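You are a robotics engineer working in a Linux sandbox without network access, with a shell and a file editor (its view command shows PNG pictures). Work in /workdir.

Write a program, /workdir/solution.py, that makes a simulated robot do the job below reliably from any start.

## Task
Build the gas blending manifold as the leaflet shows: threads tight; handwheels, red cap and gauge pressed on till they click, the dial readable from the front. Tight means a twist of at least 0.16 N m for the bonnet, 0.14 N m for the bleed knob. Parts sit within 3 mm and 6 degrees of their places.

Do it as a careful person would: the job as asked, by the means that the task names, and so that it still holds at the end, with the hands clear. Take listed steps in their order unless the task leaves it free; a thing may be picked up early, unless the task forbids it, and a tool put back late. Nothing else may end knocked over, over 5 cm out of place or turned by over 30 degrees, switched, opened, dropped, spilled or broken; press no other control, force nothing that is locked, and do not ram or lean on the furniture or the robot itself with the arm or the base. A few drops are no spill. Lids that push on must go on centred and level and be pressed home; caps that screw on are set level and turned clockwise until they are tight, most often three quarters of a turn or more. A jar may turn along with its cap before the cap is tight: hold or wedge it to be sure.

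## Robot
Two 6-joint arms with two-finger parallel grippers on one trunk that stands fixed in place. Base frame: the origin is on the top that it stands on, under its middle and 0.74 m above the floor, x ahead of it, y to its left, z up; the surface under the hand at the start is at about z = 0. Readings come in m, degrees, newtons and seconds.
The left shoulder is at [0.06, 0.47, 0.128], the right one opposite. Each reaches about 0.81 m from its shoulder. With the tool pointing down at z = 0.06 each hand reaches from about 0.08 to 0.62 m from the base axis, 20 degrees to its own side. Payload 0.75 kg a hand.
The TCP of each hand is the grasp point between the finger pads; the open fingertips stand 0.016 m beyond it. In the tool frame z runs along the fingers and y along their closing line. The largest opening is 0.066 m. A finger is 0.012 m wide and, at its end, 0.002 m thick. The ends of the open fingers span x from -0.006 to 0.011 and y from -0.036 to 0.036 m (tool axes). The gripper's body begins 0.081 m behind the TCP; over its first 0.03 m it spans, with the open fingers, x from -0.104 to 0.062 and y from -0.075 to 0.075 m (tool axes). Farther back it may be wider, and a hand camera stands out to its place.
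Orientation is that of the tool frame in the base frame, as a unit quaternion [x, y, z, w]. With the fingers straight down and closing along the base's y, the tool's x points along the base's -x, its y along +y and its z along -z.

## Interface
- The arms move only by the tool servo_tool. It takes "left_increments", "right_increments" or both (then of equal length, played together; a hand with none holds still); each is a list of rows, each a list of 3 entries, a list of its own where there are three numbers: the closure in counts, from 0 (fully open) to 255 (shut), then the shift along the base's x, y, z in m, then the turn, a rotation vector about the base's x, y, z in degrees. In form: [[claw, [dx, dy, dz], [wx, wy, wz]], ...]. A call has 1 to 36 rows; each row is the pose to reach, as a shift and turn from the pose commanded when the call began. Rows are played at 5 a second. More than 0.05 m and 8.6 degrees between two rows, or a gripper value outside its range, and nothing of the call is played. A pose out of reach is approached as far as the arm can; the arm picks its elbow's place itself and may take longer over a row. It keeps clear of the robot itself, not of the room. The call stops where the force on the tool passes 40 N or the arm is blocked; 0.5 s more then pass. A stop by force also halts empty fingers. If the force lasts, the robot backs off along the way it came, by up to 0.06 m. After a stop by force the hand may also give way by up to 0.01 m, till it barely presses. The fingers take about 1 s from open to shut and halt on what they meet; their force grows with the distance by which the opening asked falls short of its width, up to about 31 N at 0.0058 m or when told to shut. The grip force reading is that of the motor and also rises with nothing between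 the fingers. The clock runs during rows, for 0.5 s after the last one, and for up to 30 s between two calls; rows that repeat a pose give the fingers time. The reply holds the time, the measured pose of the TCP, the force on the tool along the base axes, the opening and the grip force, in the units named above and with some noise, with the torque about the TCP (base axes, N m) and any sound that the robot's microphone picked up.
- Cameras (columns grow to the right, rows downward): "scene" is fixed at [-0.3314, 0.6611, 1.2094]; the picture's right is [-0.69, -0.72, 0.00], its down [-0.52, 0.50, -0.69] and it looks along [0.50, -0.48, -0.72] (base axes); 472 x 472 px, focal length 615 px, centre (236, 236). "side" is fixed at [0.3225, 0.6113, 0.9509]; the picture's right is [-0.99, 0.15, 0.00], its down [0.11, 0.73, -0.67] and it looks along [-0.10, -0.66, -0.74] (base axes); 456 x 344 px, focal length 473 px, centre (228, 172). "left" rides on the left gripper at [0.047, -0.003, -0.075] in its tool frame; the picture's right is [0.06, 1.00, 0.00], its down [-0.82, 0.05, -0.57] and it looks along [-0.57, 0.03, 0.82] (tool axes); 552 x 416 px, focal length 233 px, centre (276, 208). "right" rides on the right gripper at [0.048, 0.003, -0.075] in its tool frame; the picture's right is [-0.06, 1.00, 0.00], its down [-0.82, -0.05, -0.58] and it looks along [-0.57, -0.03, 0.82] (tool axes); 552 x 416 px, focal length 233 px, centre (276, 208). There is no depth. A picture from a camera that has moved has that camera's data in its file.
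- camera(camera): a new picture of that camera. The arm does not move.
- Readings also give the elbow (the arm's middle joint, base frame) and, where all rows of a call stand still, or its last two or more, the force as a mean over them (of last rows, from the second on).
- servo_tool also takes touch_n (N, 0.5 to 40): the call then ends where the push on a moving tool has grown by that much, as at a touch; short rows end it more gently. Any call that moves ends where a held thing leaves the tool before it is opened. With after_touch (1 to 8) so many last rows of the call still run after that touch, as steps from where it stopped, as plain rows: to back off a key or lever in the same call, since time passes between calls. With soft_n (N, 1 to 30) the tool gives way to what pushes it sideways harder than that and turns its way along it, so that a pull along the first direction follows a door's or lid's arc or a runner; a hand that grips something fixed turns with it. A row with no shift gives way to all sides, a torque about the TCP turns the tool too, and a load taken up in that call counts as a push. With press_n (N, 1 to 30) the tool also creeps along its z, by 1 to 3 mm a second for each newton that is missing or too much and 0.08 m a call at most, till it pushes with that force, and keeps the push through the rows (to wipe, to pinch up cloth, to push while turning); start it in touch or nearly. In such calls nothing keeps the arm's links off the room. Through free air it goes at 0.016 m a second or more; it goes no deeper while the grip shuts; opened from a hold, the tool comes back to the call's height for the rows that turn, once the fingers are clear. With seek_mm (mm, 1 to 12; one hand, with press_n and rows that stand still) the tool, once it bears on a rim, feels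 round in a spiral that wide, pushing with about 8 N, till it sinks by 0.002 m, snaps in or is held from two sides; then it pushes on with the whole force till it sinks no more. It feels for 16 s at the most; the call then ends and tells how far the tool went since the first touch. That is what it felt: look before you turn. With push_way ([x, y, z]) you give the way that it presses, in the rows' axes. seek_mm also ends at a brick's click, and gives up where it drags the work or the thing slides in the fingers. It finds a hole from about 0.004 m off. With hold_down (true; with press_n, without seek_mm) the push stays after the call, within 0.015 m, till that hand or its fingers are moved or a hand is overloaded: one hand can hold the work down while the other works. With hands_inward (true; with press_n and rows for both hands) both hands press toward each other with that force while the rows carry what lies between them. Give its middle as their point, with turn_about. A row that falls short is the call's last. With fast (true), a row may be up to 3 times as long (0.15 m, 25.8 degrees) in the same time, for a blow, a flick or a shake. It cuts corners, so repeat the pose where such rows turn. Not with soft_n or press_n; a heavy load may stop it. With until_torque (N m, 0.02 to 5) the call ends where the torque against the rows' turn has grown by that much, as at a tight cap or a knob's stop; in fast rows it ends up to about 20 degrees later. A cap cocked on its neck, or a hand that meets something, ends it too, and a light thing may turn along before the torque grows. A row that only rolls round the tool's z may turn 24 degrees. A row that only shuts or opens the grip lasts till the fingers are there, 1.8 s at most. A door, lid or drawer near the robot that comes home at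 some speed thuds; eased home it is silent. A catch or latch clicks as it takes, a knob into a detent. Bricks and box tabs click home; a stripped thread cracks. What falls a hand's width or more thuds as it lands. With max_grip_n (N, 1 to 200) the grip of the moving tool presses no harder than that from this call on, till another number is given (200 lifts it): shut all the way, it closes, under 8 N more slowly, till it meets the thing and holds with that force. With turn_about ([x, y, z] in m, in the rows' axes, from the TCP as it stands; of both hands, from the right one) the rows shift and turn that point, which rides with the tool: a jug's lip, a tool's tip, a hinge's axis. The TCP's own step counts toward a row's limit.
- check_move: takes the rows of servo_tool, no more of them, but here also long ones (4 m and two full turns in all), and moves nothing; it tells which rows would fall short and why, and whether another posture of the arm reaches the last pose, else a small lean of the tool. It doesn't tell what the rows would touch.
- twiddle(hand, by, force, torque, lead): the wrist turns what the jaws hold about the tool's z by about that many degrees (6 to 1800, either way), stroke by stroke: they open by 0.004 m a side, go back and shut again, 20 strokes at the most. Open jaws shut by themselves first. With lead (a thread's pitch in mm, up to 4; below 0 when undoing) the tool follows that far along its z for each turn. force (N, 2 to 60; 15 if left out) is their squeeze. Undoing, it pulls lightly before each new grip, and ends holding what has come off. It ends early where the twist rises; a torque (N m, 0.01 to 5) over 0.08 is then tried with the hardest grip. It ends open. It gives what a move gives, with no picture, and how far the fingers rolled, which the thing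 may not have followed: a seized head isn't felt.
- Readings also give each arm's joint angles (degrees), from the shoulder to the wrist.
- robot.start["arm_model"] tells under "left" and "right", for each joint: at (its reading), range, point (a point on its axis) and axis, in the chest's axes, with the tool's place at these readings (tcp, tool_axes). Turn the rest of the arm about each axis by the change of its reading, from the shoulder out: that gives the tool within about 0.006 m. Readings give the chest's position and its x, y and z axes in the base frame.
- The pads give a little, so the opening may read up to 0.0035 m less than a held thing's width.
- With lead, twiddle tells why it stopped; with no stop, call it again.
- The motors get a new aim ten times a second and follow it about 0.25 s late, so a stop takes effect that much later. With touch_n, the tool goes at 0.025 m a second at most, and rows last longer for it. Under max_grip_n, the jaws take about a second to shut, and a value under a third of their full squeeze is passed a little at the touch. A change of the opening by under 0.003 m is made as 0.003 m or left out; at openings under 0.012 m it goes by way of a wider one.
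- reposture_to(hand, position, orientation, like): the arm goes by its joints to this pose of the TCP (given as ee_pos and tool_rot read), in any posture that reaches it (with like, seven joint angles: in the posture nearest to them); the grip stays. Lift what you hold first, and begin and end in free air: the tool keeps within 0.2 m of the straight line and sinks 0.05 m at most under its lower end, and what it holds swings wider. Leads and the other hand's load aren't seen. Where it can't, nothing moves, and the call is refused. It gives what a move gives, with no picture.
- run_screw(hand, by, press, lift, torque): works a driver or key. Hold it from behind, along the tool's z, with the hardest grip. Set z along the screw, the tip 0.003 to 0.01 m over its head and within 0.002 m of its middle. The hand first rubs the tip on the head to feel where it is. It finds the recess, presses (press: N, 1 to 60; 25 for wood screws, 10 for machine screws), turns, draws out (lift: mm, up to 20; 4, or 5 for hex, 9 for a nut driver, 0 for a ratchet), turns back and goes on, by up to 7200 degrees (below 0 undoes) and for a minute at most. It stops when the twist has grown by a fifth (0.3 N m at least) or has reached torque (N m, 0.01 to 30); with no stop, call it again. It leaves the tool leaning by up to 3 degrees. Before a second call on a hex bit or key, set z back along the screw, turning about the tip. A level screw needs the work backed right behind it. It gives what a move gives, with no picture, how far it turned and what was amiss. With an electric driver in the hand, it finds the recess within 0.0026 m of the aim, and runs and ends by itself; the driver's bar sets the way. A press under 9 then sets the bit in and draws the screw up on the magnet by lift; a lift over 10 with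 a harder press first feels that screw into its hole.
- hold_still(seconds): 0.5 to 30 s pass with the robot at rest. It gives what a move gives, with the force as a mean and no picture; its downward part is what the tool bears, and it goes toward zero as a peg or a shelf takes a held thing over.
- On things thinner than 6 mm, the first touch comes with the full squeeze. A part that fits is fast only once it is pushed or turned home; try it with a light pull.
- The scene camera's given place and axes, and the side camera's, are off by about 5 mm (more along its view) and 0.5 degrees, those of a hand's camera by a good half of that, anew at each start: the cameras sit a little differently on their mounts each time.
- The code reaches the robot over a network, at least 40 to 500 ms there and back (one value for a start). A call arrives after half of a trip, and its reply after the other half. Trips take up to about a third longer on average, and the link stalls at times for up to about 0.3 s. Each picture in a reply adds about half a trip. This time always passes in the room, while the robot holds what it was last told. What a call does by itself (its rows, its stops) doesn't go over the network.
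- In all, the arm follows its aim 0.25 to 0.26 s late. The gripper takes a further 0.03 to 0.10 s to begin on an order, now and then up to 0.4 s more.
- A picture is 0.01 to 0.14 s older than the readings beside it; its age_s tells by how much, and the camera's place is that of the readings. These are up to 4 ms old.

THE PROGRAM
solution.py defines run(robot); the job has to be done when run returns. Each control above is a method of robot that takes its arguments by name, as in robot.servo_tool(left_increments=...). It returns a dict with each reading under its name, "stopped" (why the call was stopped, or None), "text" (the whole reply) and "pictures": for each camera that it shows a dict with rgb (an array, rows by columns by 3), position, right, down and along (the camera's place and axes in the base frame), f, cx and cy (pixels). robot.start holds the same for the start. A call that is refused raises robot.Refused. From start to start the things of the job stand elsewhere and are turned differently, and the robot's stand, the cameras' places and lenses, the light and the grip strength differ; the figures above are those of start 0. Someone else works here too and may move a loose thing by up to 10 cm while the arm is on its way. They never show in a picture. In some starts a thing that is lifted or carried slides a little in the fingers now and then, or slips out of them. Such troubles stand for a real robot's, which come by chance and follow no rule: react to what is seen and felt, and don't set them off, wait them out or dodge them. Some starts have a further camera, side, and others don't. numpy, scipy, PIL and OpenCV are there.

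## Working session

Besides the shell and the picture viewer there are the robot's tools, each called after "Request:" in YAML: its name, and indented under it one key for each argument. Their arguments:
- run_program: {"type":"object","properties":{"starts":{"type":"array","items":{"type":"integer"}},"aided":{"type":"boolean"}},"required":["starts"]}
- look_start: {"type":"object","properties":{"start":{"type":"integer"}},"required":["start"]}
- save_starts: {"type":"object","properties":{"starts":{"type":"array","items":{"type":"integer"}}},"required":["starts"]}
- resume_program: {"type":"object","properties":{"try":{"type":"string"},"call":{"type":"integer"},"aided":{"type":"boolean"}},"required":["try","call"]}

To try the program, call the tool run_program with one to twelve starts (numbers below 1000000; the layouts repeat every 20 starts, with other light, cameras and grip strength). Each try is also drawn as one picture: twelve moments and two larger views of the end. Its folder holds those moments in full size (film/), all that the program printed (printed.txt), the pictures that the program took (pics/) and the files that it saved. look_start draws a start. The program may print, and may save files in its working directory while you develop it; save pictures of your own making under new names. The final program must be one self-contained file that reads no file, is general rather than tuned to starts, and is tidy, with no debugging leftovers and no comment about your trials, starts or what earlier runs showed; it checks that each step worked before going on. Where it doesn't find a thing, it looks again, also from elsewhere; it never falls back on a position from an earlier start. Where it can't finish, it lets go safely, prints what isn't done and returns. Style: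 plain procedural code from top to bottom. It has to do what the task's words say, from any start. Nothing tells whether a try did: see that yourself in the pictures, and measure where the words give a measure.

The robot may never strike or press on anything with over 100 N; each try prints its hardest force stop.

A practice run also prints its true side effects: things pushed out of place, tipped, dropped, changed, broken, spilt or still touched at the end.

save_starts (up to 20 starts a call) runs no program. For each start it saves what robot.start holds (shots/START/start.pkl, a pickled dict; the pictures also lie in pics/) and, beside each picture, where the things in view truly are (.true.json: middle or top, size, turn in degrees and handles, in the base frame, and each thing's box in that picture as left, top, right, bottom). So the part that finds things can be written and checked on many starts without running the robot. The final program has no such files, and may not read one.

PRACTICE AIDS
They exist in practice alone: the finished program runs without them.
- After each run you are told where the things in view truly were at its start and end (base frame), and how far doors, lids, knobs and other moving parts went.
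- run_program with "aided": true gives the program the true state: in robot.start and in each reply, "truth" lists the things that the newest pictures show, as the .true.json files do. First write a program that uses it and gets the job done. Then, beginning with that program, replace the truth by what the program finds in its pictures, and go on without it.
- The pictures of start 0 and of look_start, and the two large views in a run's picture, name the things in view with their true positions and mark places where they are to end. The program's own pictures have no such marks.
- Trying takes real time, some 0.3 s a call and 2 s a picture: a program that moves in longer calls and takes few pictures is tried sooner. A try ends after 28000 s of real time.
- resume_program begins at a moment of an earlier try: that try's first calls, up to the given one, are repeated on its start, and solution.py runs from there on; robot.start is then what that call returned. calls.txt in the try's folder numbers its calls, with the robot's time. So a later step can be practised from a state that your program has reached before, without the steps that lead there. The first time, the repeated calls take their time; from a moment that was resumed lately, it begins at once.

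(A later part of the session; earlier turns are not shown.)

View /workdir/v/a.png

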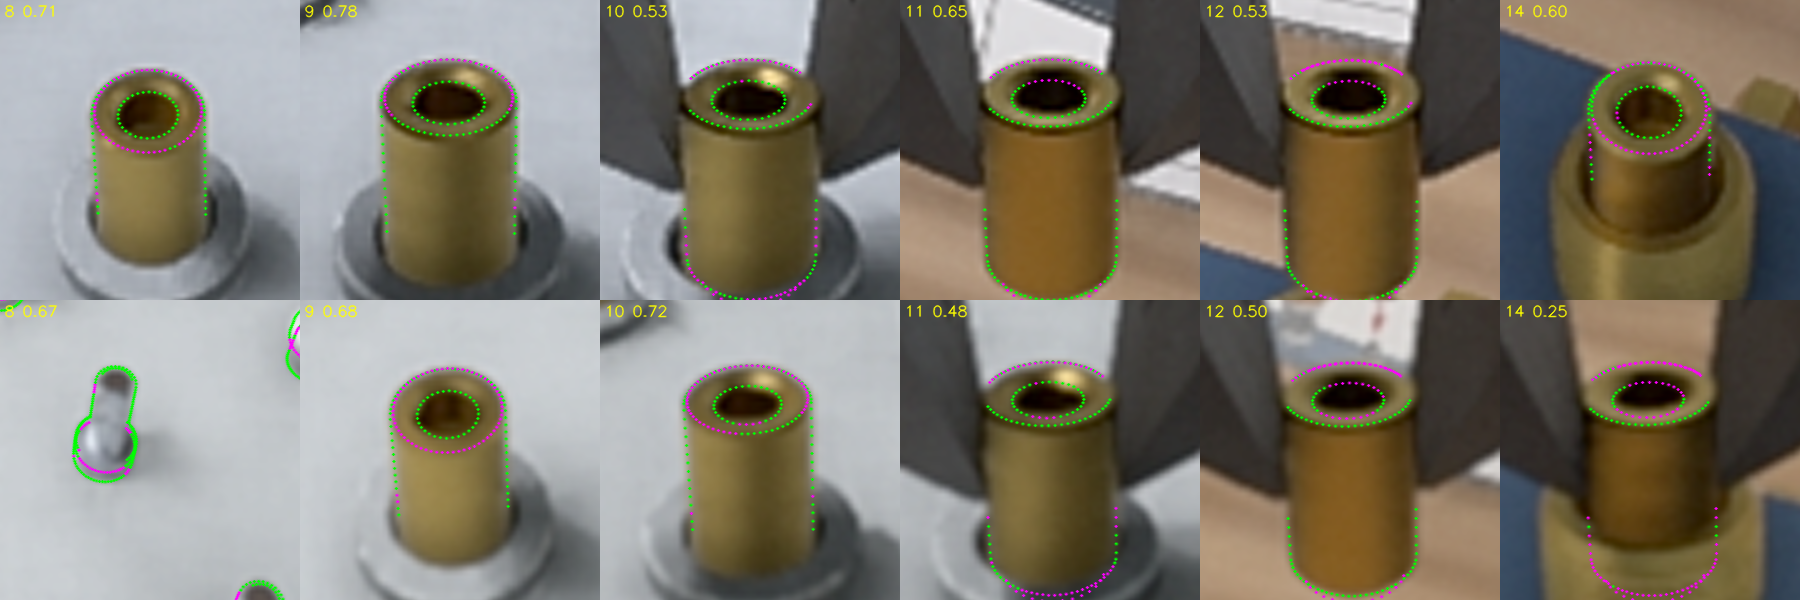

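```bash
cd /workdir && ls src && wc -l src/*.py && cat build.sh && cat src/a_head.py src/c_models.py
```

```text
a_head.py
b_vis.py
c_models.py
d_arm.py
e_look.py
f_survey.py
g_plan.py
h_find.py
i_hand.py
j_mount.py
k_run.py
z_dev.py
   75 src/a_head.py
  204 src/b_vis.py
  152 src/c_models.py
  193 src/d_arm.py
  143 src/e_look.py
   65 src/f_survey.py
  102 src/g_plan.py
  195 src/h_find.py
  208 src/i_hand.py
  198 src/j_mount.py
   62 src/k_run.py
   55 src/z_dev.py
 1652 total
#!/bin/bash
# usage: build.sh experiment.py
cd /workdir; cat src/[a-y]_*.py src/z_dev.py "$@" > solution.py; python -m py_compile solution.py
from contextlib import suppress
from types import SimpleNamespace

import cv2
import numpy as np
from scipy.optimize import least_squares, lsq_linear
from scipy.spatial.transform import Rotation


class Trouble(Exception):
    """A step did not work."""


class Missing(Trouble):
    """A thing has been searched for everywhere in vain."""


class OutOfReach(Trouble):
    """The arm cannot take a pose."""


# ---------------------------------------------------------------- poses

def turn(axis, degrees):
    """The 4 x 4 pose that turns about the x (0), y (1) or z (2) axis."""
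    pose = np.eye(4)
    i, j = (axis + 1) % 3, (axis + 2) % 3
    pose[i, i] = pose[j, j] = np.cos(np.radians(degrees))
    pose[j, i] = np.sin(np.radians(degrees))
    pose[i, j] = -pose[j, i]
    return pose


def shift(x, y, z):
    pose = np.eye(4)
    pose[:3, 3] = x, y, z
    return pose


def nudge(step):
    """The pose for a shift (mm) and a rotation vector (degrees)."""
    pose = shift(*step[:3])
    pose[:3, :3] = Rotation.from_rotvec(step[3:], degrees=True).as_matrix()
    return pose


def gap(a, b):
    """The shift and the rotation vector that lead from pose a to pose b."""
    spin = Rotation.from_matrix(b[:3, :3] @ a[:3, :3].T).as_rotvec(degrees=True)
    return np.r_[b[:3, 3] - a[:3, 3], spin]


def inv(pose):
    return np.linalg.inv(pose)


def carry(pose, points):
    return np.asarray(points, float) @ pose[:3, :3].T + pose[:3, 3]


def unit(v):
    return v / (np.linalg.norm(v, axis=-1, keepdims=True) + 1e-12)


def heading(pose):
    return np.degrees(np.arctan2(pose[1, 0], pose[0, 0]))


def slant(pose):
    """How far the z axis of a pose leans from the vertical."""
    return np.degrees(np.arccos(np.clip(pose[2, 2], -1, 1)))


def wrap(degrees):
    return (degrees + 180) % 360 - 180


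# ---------------------------------------------------------------- the shapes of the kit and the fingers

DARK, LIGHT, ANY = (-1 / 3,) * 3, (1 / 3,) * 3, (0, 0, 0)
COOL, BLUE, BRASS = (-0.8, 0, 1), (-1, -0.3, 1.3), (0.5, 0.5, -1)
GREEN, ORANGE, RED = (-1, 1, 0), (1, 0, -1), (1, -0.7, -0.3)

BODY_TOP, BOSS_TOP, NIPPLE_TOP, MAT_TOP = 47.0, 58.7, 65.0, 8.0
VALVES = {"air": 48.0, "oxygen": -15.0, "helium": -78.0}
WHEELS = {"air": "black wheel", "oxygen": "green wheel", "helium": "orange wheel"}
BLEED, OUTLET, GAUGE = 102.0, 143.0, -139.0
STAND_DEPTH = 195.0


def lathe(profile, tint, weight=1.0, group=None, y=0.0):
    """A round solid or marking from (radius, height) pairs."""
    return loft([circle(0, y, z, r) for r, z in profile], tint, group, weight, spacing=1.0)


def underside(radius, height, tint):
    """A round marking that faces down."""
    return loft([circle(0, 0, height, radius)[::-1]], tint, spacing=1.0)


def box(x, y, low, high, tint):
    return loft([rectangle(-x, x, -y, y, low), rectangle(-x, x, -y, y, high)], tint, weight=0.5)


def label(valve, tint):
    return loft([rectangle(-42.9, -26.9, VALVES[valve] - 26, VALVES[valve] + 26, 11)], tint, spacing=1.5)


def block_shape():
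    """The bare block: x points to its back and y from the gauge to the outlet."""
    body = box(20.9, 160.7, 10.9, BODY_TOP, BLUE)
    body["weights"] *= (body["points"][:, 2] > BODY_TOP - 0.1) & (body["points"][:, 0] > -20.8)
    solids = [box(47.7, 167.3, 6.6, 10.9, COOL), body,
              label("air", DARK), label("oxygen", GREEN), label("helium", ORANGE)]
    for y, r in [(y, 9.9) for y in VALVES.values()] + [(BLEED, 4.9)]:
        solids.append(lathe([(r, BODY_TOP), (r, BOSS_TOP - 1), (r - 1, BOSS_TOP)], BRASS, y=y))
    for y in OUTLET, GAUGE:
        solids += [lathe([(8.5, BODY_TOP), (8.5, 52)], ANY, 0.2, y, y),
                   lathe([(4.6, 52), (4.6, NIPPLE_TOP - 1), (3.6, NIPPLE_TOP)], ANY, 0.2, y, y),
                   lathe([(1.8, NIPPLE_TOP + 0.05)], DARK, y=y)]
    return solids


def mat_shape(half_width, pockets):
    """An empty mat with the nests that hold its smallest parts."""
    solids = [loft([rectangle(-114.9, 114.9, -half_width, half_width, MAT_TOP - 0.8)], COOL, weight=0.7)]
    for kind, x, y, _ in pockets:
        if kind in NESTS:
            radius, height = NESTS[kind]
            solids += moved([lathe([(radius, 0), (radius, height)], ANY, 0.4)], shift(x, y, MAT_TOP))
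    return solids


def leaflet_shape():
    """The leaflet with the room that its stand takes, and its dark panel; x points back from its lower edge."""
    rings = [rectangle(x, STAND_DEPTH, -212, 212, z) for x, z in ((0, 0), (148.5, 257.2))]
    panel = loft([rectangle(27, 67, -197, -57, 0.1)], DARK)
    return [loft(rings, ANY, weight=0.5, spacing=3)] + moved([panel], turn(1, -60))


def wheel_shape(tint, hub):
    return [lathe([(16.7, 0), (20, 5), (20, 16.6), (16.7, 20)], tint, 0.3), lathe([(8.95, 20.05)], hub),
            underside(4.5, -0.05, ANY)]


SHAPES = {
    "seat": [lathe([(5.3, 1.2), (5.8, 1.7), (5.8, 18.35), (5.3, 18.85)], ANY), lathe([(3.1, 18)], DARK),
             lathe([(5.5, 18.7)], LIGHT, 0.6), lathe([(4.7, 0), (4.7, 1.2)], COOL)],
    "stem": [lathe([(7, 4.75), (7, 7.8)], ANY, 0.6, 0), lathe([(4.35, 7.8), (4.35, 32), (3.6, 32.7)], ANY, 0.6, 0),
             lathe([(2.7, 0), (2.7, 4.75)], ANY, 0.6, 0), lathe([(3.45, 32.75)], ANY), lathe([(7, 7.7)], ANY, 0.6)],
    "packing": [lathe([(7.35, 0.2), (7.75, 0.6), (7.75, 4.3), (7.35, 4.7)], ANY), lathe([(5, 4.5)], ANY)],
    "bonnet": [lathe([(13.3, 0.3), (13.5, 8), (13.5, 29.8), (12.3, 32.8), (9.4, 34)], ANY, 0.5),
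               lathe([(5.3, 34.6)], ANY), underside(10.2, 0.3, ANY)],
    "black wheel": wheel_shape(DARK, ANY),
    "green wheel": wheel_shape(GREEN, (1, -1, 0)),
    "orange wheel": wheel_shape(ORANGE, (-1, 0, 1)),
    "knob": [lathe([(7.9, -0.3), (7.9, 9.5)], ANY, 1, 0), lathe([(12.05, 9.5), (12.05, 21.4)], ANY, 1, 0),
             lathe([(11.75, 21.7)], ANY), underside(5.2, -0.3, DARK), underside(7.7, -0.3, ANY)],
    "cap": [lathe([(8.65, 0), (8.65, 4.1)], RED, 1, 0), lathe([(8.1, 4.1), (7.4, 17.6), (6.65, 18.6)], RED, 1, 0),
            underside(4.8, 0, DARK)],
    "gauge": [lathe([(10.5, 0), (10.5, 16.5)], ANY, 0.3, 0), lathe([(24.7, 25), (24.7, 44.65)], DARK, 1, 0),
              lathe([(21.45, 43.8)], LIGHT), underside(22, 23.5, LIGHT), underside(5, 0, DARK)],
}

# Each mat: its half width, and its pockets as (kind of part, x, y, height of the part's foot).
MATS = {
    "valve mat": (84.8, [(kind, x, y, MAT_TOP + lift) for y in (-55, 0, 55)
                         for kind, x, lift in (("seat", -72, 0), ("stem", -14, 0), ("packing", 46, 9.2))]
                  + [("knob", 92, 35, MAT_TOP), ("cap", 92, -35, MAT_TOP)]),
    "manifold mat": (94.9, [("bonnet", -72, y, MAT_TOP) for y in (62, 0, -62)]
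                     + [("orange wheel", -8, 62, MAT_TOP), ("black wheel", -8, 0, MAT_TOP),
                        ("green wheel", -8, -62, MAT_TOP), ("gauge", 66, 0, MAT_TOP)]),
}

NESTS = {"seat": (10.5, 3.4), "stem": (7.0, 5.0), "packing": (6.2, 9.2), "gauge": (15.0, 5.5)}

# For each kind of part: the width and the height at which the fingers' ends grip it, and the tool's usual lean.
GRIPS = {"seat": (11.4, 11.5, 30), "stem": (8.6, 16.0, 30), "packing": (15.2, -2.5, 30), "bonnet": (26.8, 18.0, 0),
         "knob": (23.6, 12.5, 30), "cap": (15.0, 9.5, 30), "gauge": (49.4, 30.0, 0),
         **{wheel: (39.5, 6.0, 0) for wheel in WHEELS.values()}}

# For each kind of part, heights of its foot over the table: where it would first meet the block, where it
# may catch on a rim, below which it has passed all rims, where it is set down, and where it ends.
HEIGHTS = {"seat": (58.7, 58.2, 54.0, 51.0, 48.7), "stem": (67.7, 67.7, 65.0, 63.7, 63.2),
           "packing": (96.2, 96.2, 92.0, 75.0, 71.0), "bonnet": (96.2, 64.5, 54.5, 51.8, 47.5),
           "knob": (58.7, 58.7, 56.3, 54.4, 47.0), "cap": (65.0, 64.0, 58.5, 53.0, 52.3),
           "gauge": (65.0, 64.0, 57.5, 52.5, 52.0),
           **{wheel: (96.2, 96.0, 89.0, 83.4, 82.0) for wheel in WHEELS.values()}}

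# For each threaded part: its pitch, and the middle and half the width of the hand's strokes (degrees).
THREADS = {"bonnet": (1.6, 30, 105), "knob": (1.25, 90, 45)}
DROPPED_IN = ("seat", "stem", "packing")

# For each kind of part, the height of the middle of what the fingers hold.
MIDDLES = {"seat": 13.0, "stem": 20.0, "packing": 2.4, "bonnet": 17.0, "knob": 15.5, "cap": 10.0, "gauge": 35.0,
           **{wheel: 10.0 for wheel in WHEELS.values()}}

# For each kind of part, the tilts at which it can come to rest.
TILTS = {"seat": (0, 90, 180), "stem": (0, 96), "packing": (0,), "bonnet": (0, 90, 180), "knob": (0, 90, 180),
         "cap": (0, 93, 180), "gauge": (0, 60, 90, 180), **{wheel: (0, 90, 180) for wheel in WHEELS.values()}}

FINGER_TIP = np.array([(-1.3, 0, 16), (8.7, 0, 16), (8.7, 1, 16), (-1.3, 1, 16)])
FINGER_ROOT = np.array([(-23.7, 6.2, -45), (20.7, 6.2, -45), (20.7, 29, -45), (-23.7, 29, -45)])


def finger_pair(rings, opening, **options):
    rings = np.array(rings) + [0, opening / 2, 0]
    return [loft((rings * [1, side, 1])[:, ::side], **options) for side in (1, -1)]


def finger_shape(opening):
    """The ends of the fingers in the tool's axes."""
    solids = finger_pair([FINGER_TIP + 0.55 * (FINGER_ROOT - FINGER_TIP), FINGER_TIP], opening,
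                         tint=DARK, group="fingers", spacing=0.8)
    return [dict(s, weights=s["weights"] * (s["points"][:, 2] > -16)) for s in solids]


def hand_screens(opening):
    """All of the hand that hides things from its camera, in the tool's axes."""
    return (finger_pair([FINGER_TIP + 1.3 * (FINGER_ROOT - FINGER_TIP), FINGER_TIP], opening, spacing=100)
            + finger_pair([rectangle(-26, 30, 5, 60, z) for z in (-70, -46)], opening, spacing=100))


# The gripper's body, its camera and the wrist, in the tool's axes.
HAND_BODY = [loft([rectangle(x0, x1, -y, y, z) for z in heights], spacing=50) for x0, x1, y, heights in
             [(-104, 62, 75, (-111, -81)), (30, 62, 22, (-81, -68)), (-50, 50, 50, (-230, -111))]]
HAND_POINTS = np.vstack([s["points"] for s in hand_screens(66)[:2] + HAND_BODY])
```

```bash
cd /workdir && cat src/d_arm.py
```

```text
# ---------------------------------------------------------------- the arm

SHOULDER = np.array([60.0, -470.0, 128.2])
BASE_RADIUS = 105.0
LINKS = [(2, (0, 0, 0)), (1, (60, 0, 300)), (1, (0, 0, 300)), (2, (0, 0, 0)), (1, (0, 0, 200)), (2, (0, 0, 0))]
PLAY = np.array([0.14, 0.6, 0.4, 0.04, 0.12, 0.2])
SAG = np.array([0.0, -0.2, 0.0, 0.0, -0.85, 0.0])
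RANGES = np.array([(-170, 170), (-100, 68), (24, 172), (-150, 150), (14, 122), (-165, 165)])
LENS = shift(47.6, 2.9, -75.2) @ turn(2, 93.45) @ turn(0, -35.12)


def forward(joints, with_slopes=False):
    """The right tool's pose at these joint angles, and how it changes with each of them."""
    pose, points, axes = shift(*SHOULDER), [], []
    for angle, (axis, link) in zip(joints, LINKS):
        points.append(pose[:3, 3])
        axes.append(pose[:3, axis])
        pose = pose @ turn(axis, angle) @ shift(*link)
    if not with_slopes:
        return pose
    return pose, np.c_[np.radians(np.cross(axes, pose[:3, 3] - points)), axes].T


def backward(pose, joints):
    """The joint angles for a pose that lie nearest to the given ones."""
    for _ in range(40):
        now, slopes = forward(joints, True)
        step = np.linalg.solve(slopes.T @ slopes + 1e-5 * np.eye(6), slopes.T @ gap(now, pose))
        joints = joints + step.clip(-15, 15)
        if np.abs(step).max() < 1e-4:
            return joints
    raise OutOfReach("a pose is out of reach")


def bearing(pose):
    """The direction in which a pose lies from the shoulder."""
    return np.degrees(np.arctan2(pose[1, 3] - SHOULDER[1], pose[0, 3] - SHOULDER[0]))


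def posture(pose):
    """The joint angles for a pose, or None where they would come near a limit."""
    if np.linalg.norm(carry(pose, (0, 0, -200)) - SHOULDER) > 602:
        return None
    roll = wrap(bearing(pose) - heading(pose @ turn(2, 90)) + 90)
    try:
        joints = backward(pose, np.array([bearing(pose), 0, 90, 0, 80, roll]))
    except OutOfReach:
        return None
    return joints if (joints > RANGES[:, 0]).all() and (joints < RANGES[:, 1]).all() else None


def within_reach(pose):
    """A tool pose, drawn in towards the shoulder if the arm cannot stretch so far."""
    x, y, z = carry(pose, (0, 0, -200)) - SHOULDER
    excess = max(0.0, 1 - np.sqrt((603 ** 2 - z ** 2) / (x ** 2 + y ** 2)))
    return shift(-excess * x, -excess * y, 0) @ pose


def upright(x, y, z, yaw, lean=0.0):
    """A tool pose that points down, or leans its tip towards the yaw's direction."""
    return shift(x, y, z) @ turn(2, yaw) @ turn(1, 180 - lean)


def tool_pose(rig):
    return forward(rig.joints + rig.offsets)


def take_reading(rig, reply):
    pose = shift(*1000 * np.array(reply["right_ee_pos"]))
    pose[:3, :3] = Rotation.from_quat(reply["right_tool_rot"]).as_matrix()
    rig.joints = backward(pose, np.delete(reply["right_joint angles"], 2))
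    rig.opening = 1000 * reply["right_grip_width"]
    rig.clicked = rig.clicked or "snap" in reply.get("text", "")
    rig.reply = reply
    return reply


def play_rows(rig, aims, claws=None, **options):
    """Commands a series of joint angles, as steps from the command that stands."""
    start, rows = forward(rig.joints + rig.slack + SAG), []
    for aim, claw in zip(aims, claws or [rig.claw] * len(aims)):
        step = gap(start, forward(aim + SAG))
        rows.append([int(claw), (step[:3] / 1000).tolist(), step[3:].tolist()])
    try:
        return take_reading(rig, rig.robot.servo_tool(right_increments=rows, **options))
    except rig.robot.Refused as refusal:
        raise Trouble(f"a move was refused ({refusal})") from refusal


def route(rig, goals, stride, swing):
    """Joint readings along straight lines through the goals."""
    pose, joints, path = tool_pose(rig), rig.joints + rig.offsets, [rig.joints]
    for goal in goals:
        way = gap(pose, goal)
        count = int(max(np.linalg.norm(way[:3]) / stride, np.linalg.norm(way[3:]) / swing)) + 1
        for share in np.arange(1, count + 1) / count:
            between = shift(*pose[:3, 3]) @ nudge(share * way) @ shift(*-pose[:3, 3]) @ pose
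            joints = backward(within_reach(between), joints)
            path.append(joints - rig.offsets)
        pose = goal


def lead(path):
    """Commands for a path that run ahead of each joint by its friction."""
    return path[1:] + PLAY * np.clip(np.diff(path, axis=0) / 0.01, -1, 1)


def follow(rig, aims, goal, trust, **options):
    """Commands joint angles that are to lead to a goal.

    The share of the miss that trust gives is put down to the arm, and the next move makes up for it.
    """
    for first in range(0, len(aims), 36):
        some = aims[first:first + 36]
        reply = play_rows(rig, some, **options)
        rig.slack = some[-1] - rig.joints
        if reply["stopped"]:
            rig.slack = -SAG
            if "until_torque" in options and "torque" in reply["stopped"]:
                return reply
            raise Trouble("the arm was stopped: " + reply["stopped"])
    rig.slack -= trust * (goal - rig.joints)
    return reply


def move(rig, *goals, stride=30.0, relax=True, trust=1.0, **options):
    """Moves through the goals; relaxed, it leaves the joints unstrained, so that they do not creep."""
    path = route(rig, goals, stride, 18.0 if "fast" in options else 6.5)
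    aims = list(lead(path))
    return follow(rig, aims + [aims[-1], aims[-1], path[-1]] * relax, path[-1], trust, **options)


def sink(rig, goal, point, trust=0.4):
    """A short, exact move down to a goal, for the sake of one point of the tool.

    Shoulder and elbow never turn back, as their friction would spoil the move; the wrist makes up for them.
    """
    joints = rig.joints + rig.offsets
    pose, slopes = forward(joints, True)
    slopes[:3] += np.radians(np.cross(slopes[3:].T, pose[:3, :3] @ point)).T
    slopes *= np.array([3, 3, 2, 1, 1, 1])[:, None]
    least = [-np.inf, 0, 0, -np.inf, -np.inf, -np.inf]
    step = lsq_linear(slopes, slopes @ (backward(goal, joints) - joints), (least, np.inf), "bvls").x
    play = PLAY * np.clip(step / 0.01, -1, 1)
    play[1:3] = PLAY[1:3]
    count = int(np.linalg.norm(gap(pose, goal).reshape(2, 3), axis=1).max() / 6) + 1
    aims = [rig.joints + play + step * (i + 1) / count for i in range(count)]
    return follow(rig, aims, rig.joints + step, trust)


def leaflet_room(rig, points):
    """How far the nearest of some points is from the leaflet or the wall behind its stand (below zero inside)."""
    if "leaflet" not in rig.places:
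        return np.inf
    place, stand = rig.places["leaflet"], rig.bare["leaflet"][0]
    return min((carry(inv(place), points) @ stand["normals"].T - stand["offsets"]).max(-1).min(),
               place[0, 3] + STAND_DEPTH - points[..., 0].max())


def travel(rig, *goals):
    """Moves to distant poses in front of the leaflet, and turns the wrist the way that its joints allow."""
    joints, stations = posture(goals[0]), []
    if joints is None:
        raise OutOfReach("a pose is out of reach")
    way = gap(tool_pose(rig), goals[0])[:3]
    count = int(max(np.abs(joints - rig.joints).max() / 40, np.linalg.norm(way) / 120)) + 1
    for share in np.arange(1, count) / count:
        station = forward(rig.joints + share * (joints - rig.joints))
        station[:3, 3] = tool_pose(rig)[:3, 3] + share * way
        while leaflet_room(rig, carry(station, HAND_POINTS)) < 20:
            station[0, 3] -= 10
        stations.append(station)
    return move(rig, *stations, *goals)


def claw_counts(opening):
    return round(255 * (1 - min(opening, 66) / 66))


def set_claw(rig, opening, **options):
    """Eases the joints, then opens or shuts the fingers."""
    aim, before = rig.joints, rig.claw
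    rig.claw = claw_counts(opening)
    reply = play_rows(rig, [aim] * 4, [before, before, rig.claw, rig.claw], **options)
    rig.slack = aim - rig.joints
    return reply


def lift(rig, height, **options):
    return move(rig, shift(0, 0, height) @ tool_pose(rig), **options)
```

```bash
cd /workdir && cat src/j_mount.py src/k_run.py src/z_dev.py
```

```text
# ---------------------------------------------------------------- putting a part in its place

SLIDES = [shift(0, 0, z) for z in (0, -2, -4, -6, 2)]


def sight_block(rig, view, focus, reaches=(6, 3, 2)):
    """The block's pose in a picture."""
    block = locate(rig, view, "block", focus, reaches)
    if block is None:
        rediscover(rig, "block")
        raise Trouble("the block is not where it was")
    return block


def choose_hold(rig, part, y):
    """The tool's pose, in the block's axes, that holds the part on its axis at height zero."""
    width, rest = GRIPS[part.kind][0], HEIGHTS[part.kind][3]
    vertical = part.pose[2, 2] < -0.99
    best = sum(THREADS[part.kind][1:]) if vertical and part.kind in THREADS else 0 if vertical else 30
    yaws = [part.grip_yaw] if part.kind == "gauge" else range(best - 180, best + 180, 15)
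    foot = rig.places["block"] @ shift(0, y, rest)
    options = [(abs(yaw - best) / 2, foot @ turn(2, yaw) @ inv(part.pose)) for yaw in yaws]
    return heading(inv(foot) @ choose(rig, options, width + 14, None, CARRY_HEIGHT + 5 - rest, -np.inf) @ part.pose)


def hover(rig, part, y):
    """Brings the held part over its place, and gives the axis of that place as seen from there."""
    top, yaw = HEIGHTS[part.kind][0], choose_hold(rig, part, y)

    def hold(block, height):
        return block @ shift(0, y, height) @ turn(2, yaw) @ inv(part.pose)

    rise_clear(rig)
    travel(rig, hold(rig.places["block"], CARRY_HEIGHT + 5), hold(rig.places["block"], max(top + 25, 105)))
    for first in True, False:
        check_hold(rig, part)
        view = look(rig)
        block = sight_block(rig, view, (0, y, top), (6, 3, 2) if first else (3, 2))
        track(rig, view, part, SLIDES, (0.5, 2, 2))
        if first:
            sink(rig, hold(block, top + 10), part.pose[:3, 3], 0.7)
    return block @ shift(0, y, 0) @ turn(2, yaw)


def next_aim(misses):
    """The likeliest place of the opening, beside where it was seen, after the part has caught at some places."""
    grid = np.mgrid[-3:3.1:0.2, -3:3.1:0.2].reshape(2, -1).T
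    belief = np.exp(-0.5 * np.square(grid / (1.1, 0.8)).sum(1))
    for miss in misses:
        belief *= 1 - 0.85 * np.exp(-0.5 * np.square((grid - miss) / 0.7).sum(1))
    return grid[belief.argmax()]


def insert(rig, part, y):
    """Lowers the held part into its place; where it catches on a rim, it is lifted and tried a little aside."""
    axis = hover(rig, part, y)
    _, rim, passed, rest, _ = HEIGHTS[part.kind]
    rig.clicked, misses = False, []
    lower(rig, part, axis, np.zeros(2), rim + 5.5, 15)
    for _ in range(9):
        aim = next_aim(misses)
        foot = lower(rig, part, axis, aim, max(rest, passed - 3) if part.kind in DROPPED_IN else rest - 4)
        if foot[2] < passed:
            note('PASSED', part.kind, len(misses), foot); track(rig, look(rig), SimpleNamespace(**vars(part)), SLIDES, (0.5, 2, 2)) #dev
            if part.kind in DROPPED_IN:
                lower(rig, part, axis, foot[:2], rest, 5)
            return axis @ turn(2, heading(rig.places["block"]) - heading(axis))
        note('BLOCKED', part.kind, foot, 'aim', aim) #dev
        misses.append(foot[:2])
        aside = axis[:3, :2] @ (next_aim(misses) - foot[:2])
        move(rig, shift(0, 0, 3) @ tool_pose(rig), shift(*aside + (0, 0, 3.5)) @ tool_pose(rig), relax=False, trust=0.5)
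    raise Trouble(f"the {part.kind} does not go in")


def press(rig, part):
    """Pushes the held part down harder and harder till it clicks."""
    stiffness = np.radians([43, 285, 227, 10, 37, 10])
    start = rig.joints
    torques = np.degrees(forward(start + rig.offsets, True)[1][2]) * -1e-3
    for force in range(8, 41, 4):
        if rig.clicked:
            return
        aim = start + torques * force / stiffness
        reply = play_rows(rig, [aim] * 3)
        rig.slack = -SAG if reply["stopped"] else aim - rig.joints
        note('  push', force, gap(forward(start), forward(rig.joints)), reply.get('right_mean force'), round(rig.opening, 1), extra(reply)) #dev
        if reply["stopped"] or np.linalg.norm(gap(forward(start), forward(rig.joints))[:3]) > 5:
            break
    if not rig.clicked:
        raise Trouble(f"the {part.kind} does not click")


def tighten(rig):
    """Raises the twist in small steps, and tells whether the thread withstands it."""
    twists = []
    for _ in range(14):
        aim = rig.joints + rig.slack + [0, 0, 0, 0, 0, 1.2]
        twists.append(play_rows(rig, [aim])["right_moment"][2])
        rig.slack = aim - rig.joints
        note(f'  tighten {rig.joints[5]:.1f}', rig.reply['right_moment'], extra(rig.reply)) #dev
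        if sum(twists[-2:]) / 2 > 0.28:
            return True
    return np.mean(twists[-4:]) > 0.22


def screw(rig, part, axis):
    """Turns a part that sits on its thread stroke by stroke till it is tight."""
    pitch, middle, half = THREADS[part.kind]
    home, y = HEIGHTS[part.kind][4], part.pose[1, 3]

    def yaw():
        return middle + wrap(heading(inv(axis) @ tool_pose(rig)) - 180 - middle)

    most = 360 * ((part.pose[2, 3] - home) / pitch + 2.5)
    for _ in range(int(most / (2 * half)) + 2):
        if rig.claw == 255:
            before, by = rig.joints[5], yaw() - middle + half
            down = pitch * by / 360 + 0.1
            reply = move(rig, *[shift(0, 0, -k * down) @ tool_pose(rig) @ turn(2, by * k) for k in (0.5, 1)],
                         relax=False, trust=0, until_torque=0.15)
            part.pose = shift(0, y, max(home, part.pose[2, 3] - pitch * (rig.joints[5] - before) / 360))
            note(f'  turned {rig.joints[5] - before:.0f}', part.pose[2, 3].round(1), (inv(axis) @ tool_pose(rig) @ inv(grip_pose(part.kind, 0, 0)))[:3, 3], reply['right_contact_force'], reply['right_moment'], round(rig.opening, 1), extra(reply)) #dev
            if reply["stopped"] and tighten(rig):
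                return
            set_claw(rig, GRIPS[part.kind][0] + 14)
        start, foot = yaw(), axis @ shift(0, 0, part.pose[2, 3])
        move(rig, *[foot @ grip_pose(part.kind, start + (middle + half - start) * k, 0) for k in (0.5, 1)], fast=True)
        set_claw(rig, 0)
    part.in_place = False
    raise Trouble(f"the {part.kind} does not get tight")


def measure(rig, view, part):
    """The block's pose in a picture, and the height of a part in its place on it (None if it is not there)."""
    block = sight_block(rig, view, part.pose[:3, 3])
    pose, share = fit_part(view, part.kind, [block @ part.pose @ shift(0, 0, z) for z in (0, 3, 6, -3)],
                           (0.5, 0.5, 3, 2, 2, 0.1), screens=screens_round(rig, view, part, block))
    pose = inv(block) @ pose
    there = share > 0.3 and np.linalg.norm((pose - part.pose)[:2, 3]) < 3 and slant(pose) < 6
    return block, pose[2, 3] if there else None


def inspect(rig, part, limit=np.inf):
    """The height of a part in its place; while it is not seen there below a limit, it looks from other sides."""
    spot = carry(rig.places["block"] @ part.pose, (0, 0, MIDDLES[part.kind]))
    heights = []
    for side in range(3):
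        view = overlook(rig, spot, 150, aslant=side == 1) if side else look(rig)
        heights += [height for height in measure(rig, view, part)[1:] if height is not None]
        if heights and heights[-1] < limit:
            break
    if not heights:
        lose(part, rig.places["block"] @ part.pose, "is not in its place")
    return min(heights)


def reach_for_thread(rig, part):
    """Brings the open fingers, pointing down, round a part that sits on its thread, and gives its axis."""
    y, grip = part.pose[1, 3], grip_pose(part.kind, THREADS[part.kind][1], 0)
    rig.claw = claw_counts(GRIPS[part.kind][0] + 14)
    rise_clear(rig)
    travel(rig, rig.places["block"] @ part.pose @ shift(0, 0, 50) @ grip)
    for above in 10, 0:
        block, height = measure(rig, look(rig), part)
        if height is not None:
            part.pose = shift(0, y, height)
        elif above:
            part.pose = shift(0, y, inspect(rig, part))
            travel(rig, rig.places["block"] @ part.pose @ shift(0, 0, 50) @ grip)
        move(rig, block @ part.pose @ shift(0, 0, above) @ grip, stride=12)
    return block @ shift(0, y, 0)


def mount(rig, part, y):
    """Takes a part from wherever it is to its place, makes it fast and checks it."""
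    *_, rest, home = HEIGHTS[part.kind]
    pressed, axis = part.kind not in DROPPED_IN and part.kind not in THREADS, None
    if not part.in_place:
        take(rig, part)
        axis = insert(rig, part, y)
        if pressed:
            press(rig, part)
        part.holder, part.in_place, part.stray = "block", True, False
        part.pose = shift(0, y, rest if part.kind in THREADS else home)
        if part.kind not in THREADS or tool_pose(rig)[2, 2] > -0.995:
            let_go(rig, part)
            axis = None
    if part.kind in THREADS:
        screw(rig, part, reach_for_thread(rig, part) if axis is None else axis)
        let_go(rig, part)
    limit = np.inf if pressed else home + 2.5
    height = inspect(rig, part, limit)
    if height > limit:
        part.pose, part.in_place = shift(0, y, height), part.kind in THREADS
        raise Trouble(f"the {part.kind} is not down in its place")
    part.pose = shift(0, y, home)


# ---------------------------------------------------------------- the job

STEPS = ([(kind, y, f"{gas} {kind}") for kind in ("seat", "stem", "packing", "bonnet") for gas, y in VALVES.items()]
         + [(WHEELS[gas], y, f"{gas} handwheel") for gas, y in VALVES.items()]
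         + [("knob", BLEED, "bleed knob"), ("cap", OUTLET, "red cap"), ("gauge", GAUGE, "gauge")])


def back_off(rig, part):
    """Gets the hand out of the work after a mishap, with the part if it is still in the fingers."""
    if part.holder == "hand" and not holds(rig, part):
        part.holder, part.pose = None, tool_pose(rig)
    if part.holder != "hand":
        set_claw(rig, max(rig.opening, GRIPS[part.kind][0]) + 14)
    rise_clear(rig)


def do_step(rig, kind, y):
    """Mounts one part, and tries again after a mishap."""
    part = next(part for part in rig.parts if part.kind == kind and not part.in_place)
    for attempt in range(8):
        try:
            if attempt:
                back_off(rig, part)
            return mount(rig, part, y)
        except Missing:
            raise
        except Trouble as trouble:
            print(f"Mishap: {trouble}.")
            look(rig) #dev
    back_off(rig, part)
    raise Trouble(f"the {kind} could not be mounted")


def withdraw(rig):
    """Puts down what the hand still holds, and takes the hand clear of the work."""
    for part in rig.parts:
        if part.holder == "hand":
            set_down(rig, part)
    rise_clear(rig)
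    rig.claw = 0
    travel(rig, upright(300, -250, 260, 0))


def run(robot):
    rig, to_do = new_rig(robot), list(STEPS)
    try:
        survey(rig)
        checkpoint(rig, 'survey') #dev
        while to_do:
            note('=====', *to_do[0][:2], 't', rig.reply['t']) #dev
            do_step(rig, *to_do[0][:2])
            checkpoint(rig, f'{to_do[0][0]}{to_do[0][1]:.0f}'.replace(' ', '')); dump() #dev
            to_do.pop(0)
    except Trouble as trouble:
        print(f"Giving up: {trouble}.")
    try:
        withdraw(rig)
    except Trouble as trouble:
        print(f"The hand could not be taken clear: {trouble}.")
    print("Not done: " + ", ".join(name for *_, name in to_do) + "." if to_do else "The manifold is built.")


# ================================================================ dev harness
import pickle, time
np.set_printoptions(precision=2, suppress=True, linewidth=200)
DEV = SimpleNamespace(calls=[], views=[], n=0, t0=time.time(), fits=[], verbose=True, shares=[])
_print = print
_out = []
def print(*a):
    _out.append(' '.join(str(x) for x in a))
    open('dev.txt', 'w').write('\n'.join(_out) + '\n')
class Logged:
    def __init__(s, r): s.r = r; s.start = r.start; s.Refused = r.Refused
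    def __getattr__(s, name):
        def call(**k):
            if time.time() - DEV.t0 > 4200: raise RuntimeError('dev time cap')
            o = getattr(s.r, name)(**k); DEV.n += 1
            DEV.calls.append((name, k, {a: b for a, b in o.items() if a != 'pictures'}))
            return o
        return call
_look = look
def look(rig):
    v = _look(rig); v['n'] = DEV.n; v['fits'] = []; v['opening'] = rig.opening; v['lens'] = rig.lens; DEV.views.append(v); return v
def keep_fit(view, f):
    if 'fits' in view: view['fits'].append(dict(pose=f['pose'], share=f['share'], length=f['length'], hit=f['hit'].astype(np.float16), line=dict(points=f['line']['points'].astype(np.float32))))
def dump():
    keep = ('rgb', 'read', 'f', 'centre', 'joints', 'camera', 'n', 'fits', 'opening', 'lens')
    pickle.dump((DEV.calls, [{k: v[k] for k in keep} for v in DEV.views]), open('log.pkl', 'wb'))
def checkpoint(rig, name):
    d = {k: v for k, v in vars(rig).items() if k not in ('robot', 'bare', 'reply')}
    pickle.dump(d, open(f'cp_{name}.pkl', 'wb')); print('checkpoint', name, 'call', DEV.n + getattr(DEV, 'base', 0))
def extra(reply):
    return ' | '.join(l for l in reply['text'].split('\n') if not l.startswith(('t:', 'left', 'right_', 'chest', 'right joints')))
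def state(rig, tag=''):
    r = rig.reply
    print(f"[{DEV.n}] t={r['t']} {tag} pos", tool_pose(rig)[:3, 3], 'F', r.get('right_mean force', r['right_contact_force']), 'M', r['right_moment'], 'w', round(rig.opening, 1), r['right_gripper_force'], extra(r))
_run = run
def run(robot):
    try:
        main(Logged(robot))
    except Exception:
        import traceback; print(traceback.format_exc())
    finally:
        dump(); _print(_out[-1][-150:] if _out else '', 'real time', round(time.time() - DEV.t0))
def resume(robot, path):
    rig = new_rig(robot)
    d = pickle.load(open(path, 'rb')); vars(rig).update(d); take_reading(rig, robot.start)
    return rig
def note(*a):
    print(f'[{DEV.n} v{len(DEV.views) - 1}]', *a)
def truth(rig, word='', camera='right'):
    r = rig.robot.camera(camera=camera)
    if camera != 'right' and camera in r['pictures']:
        cv2.imwrite(f'{camera}_{DEV.n}.png', np.asarray(r['pictures'][camera]['rgb'])[..., ::-1])
    return [(t['name'], t['centre'], t['yaw'], t['tilt']) for t in r.get('truth', []) if word in str(t)]
```

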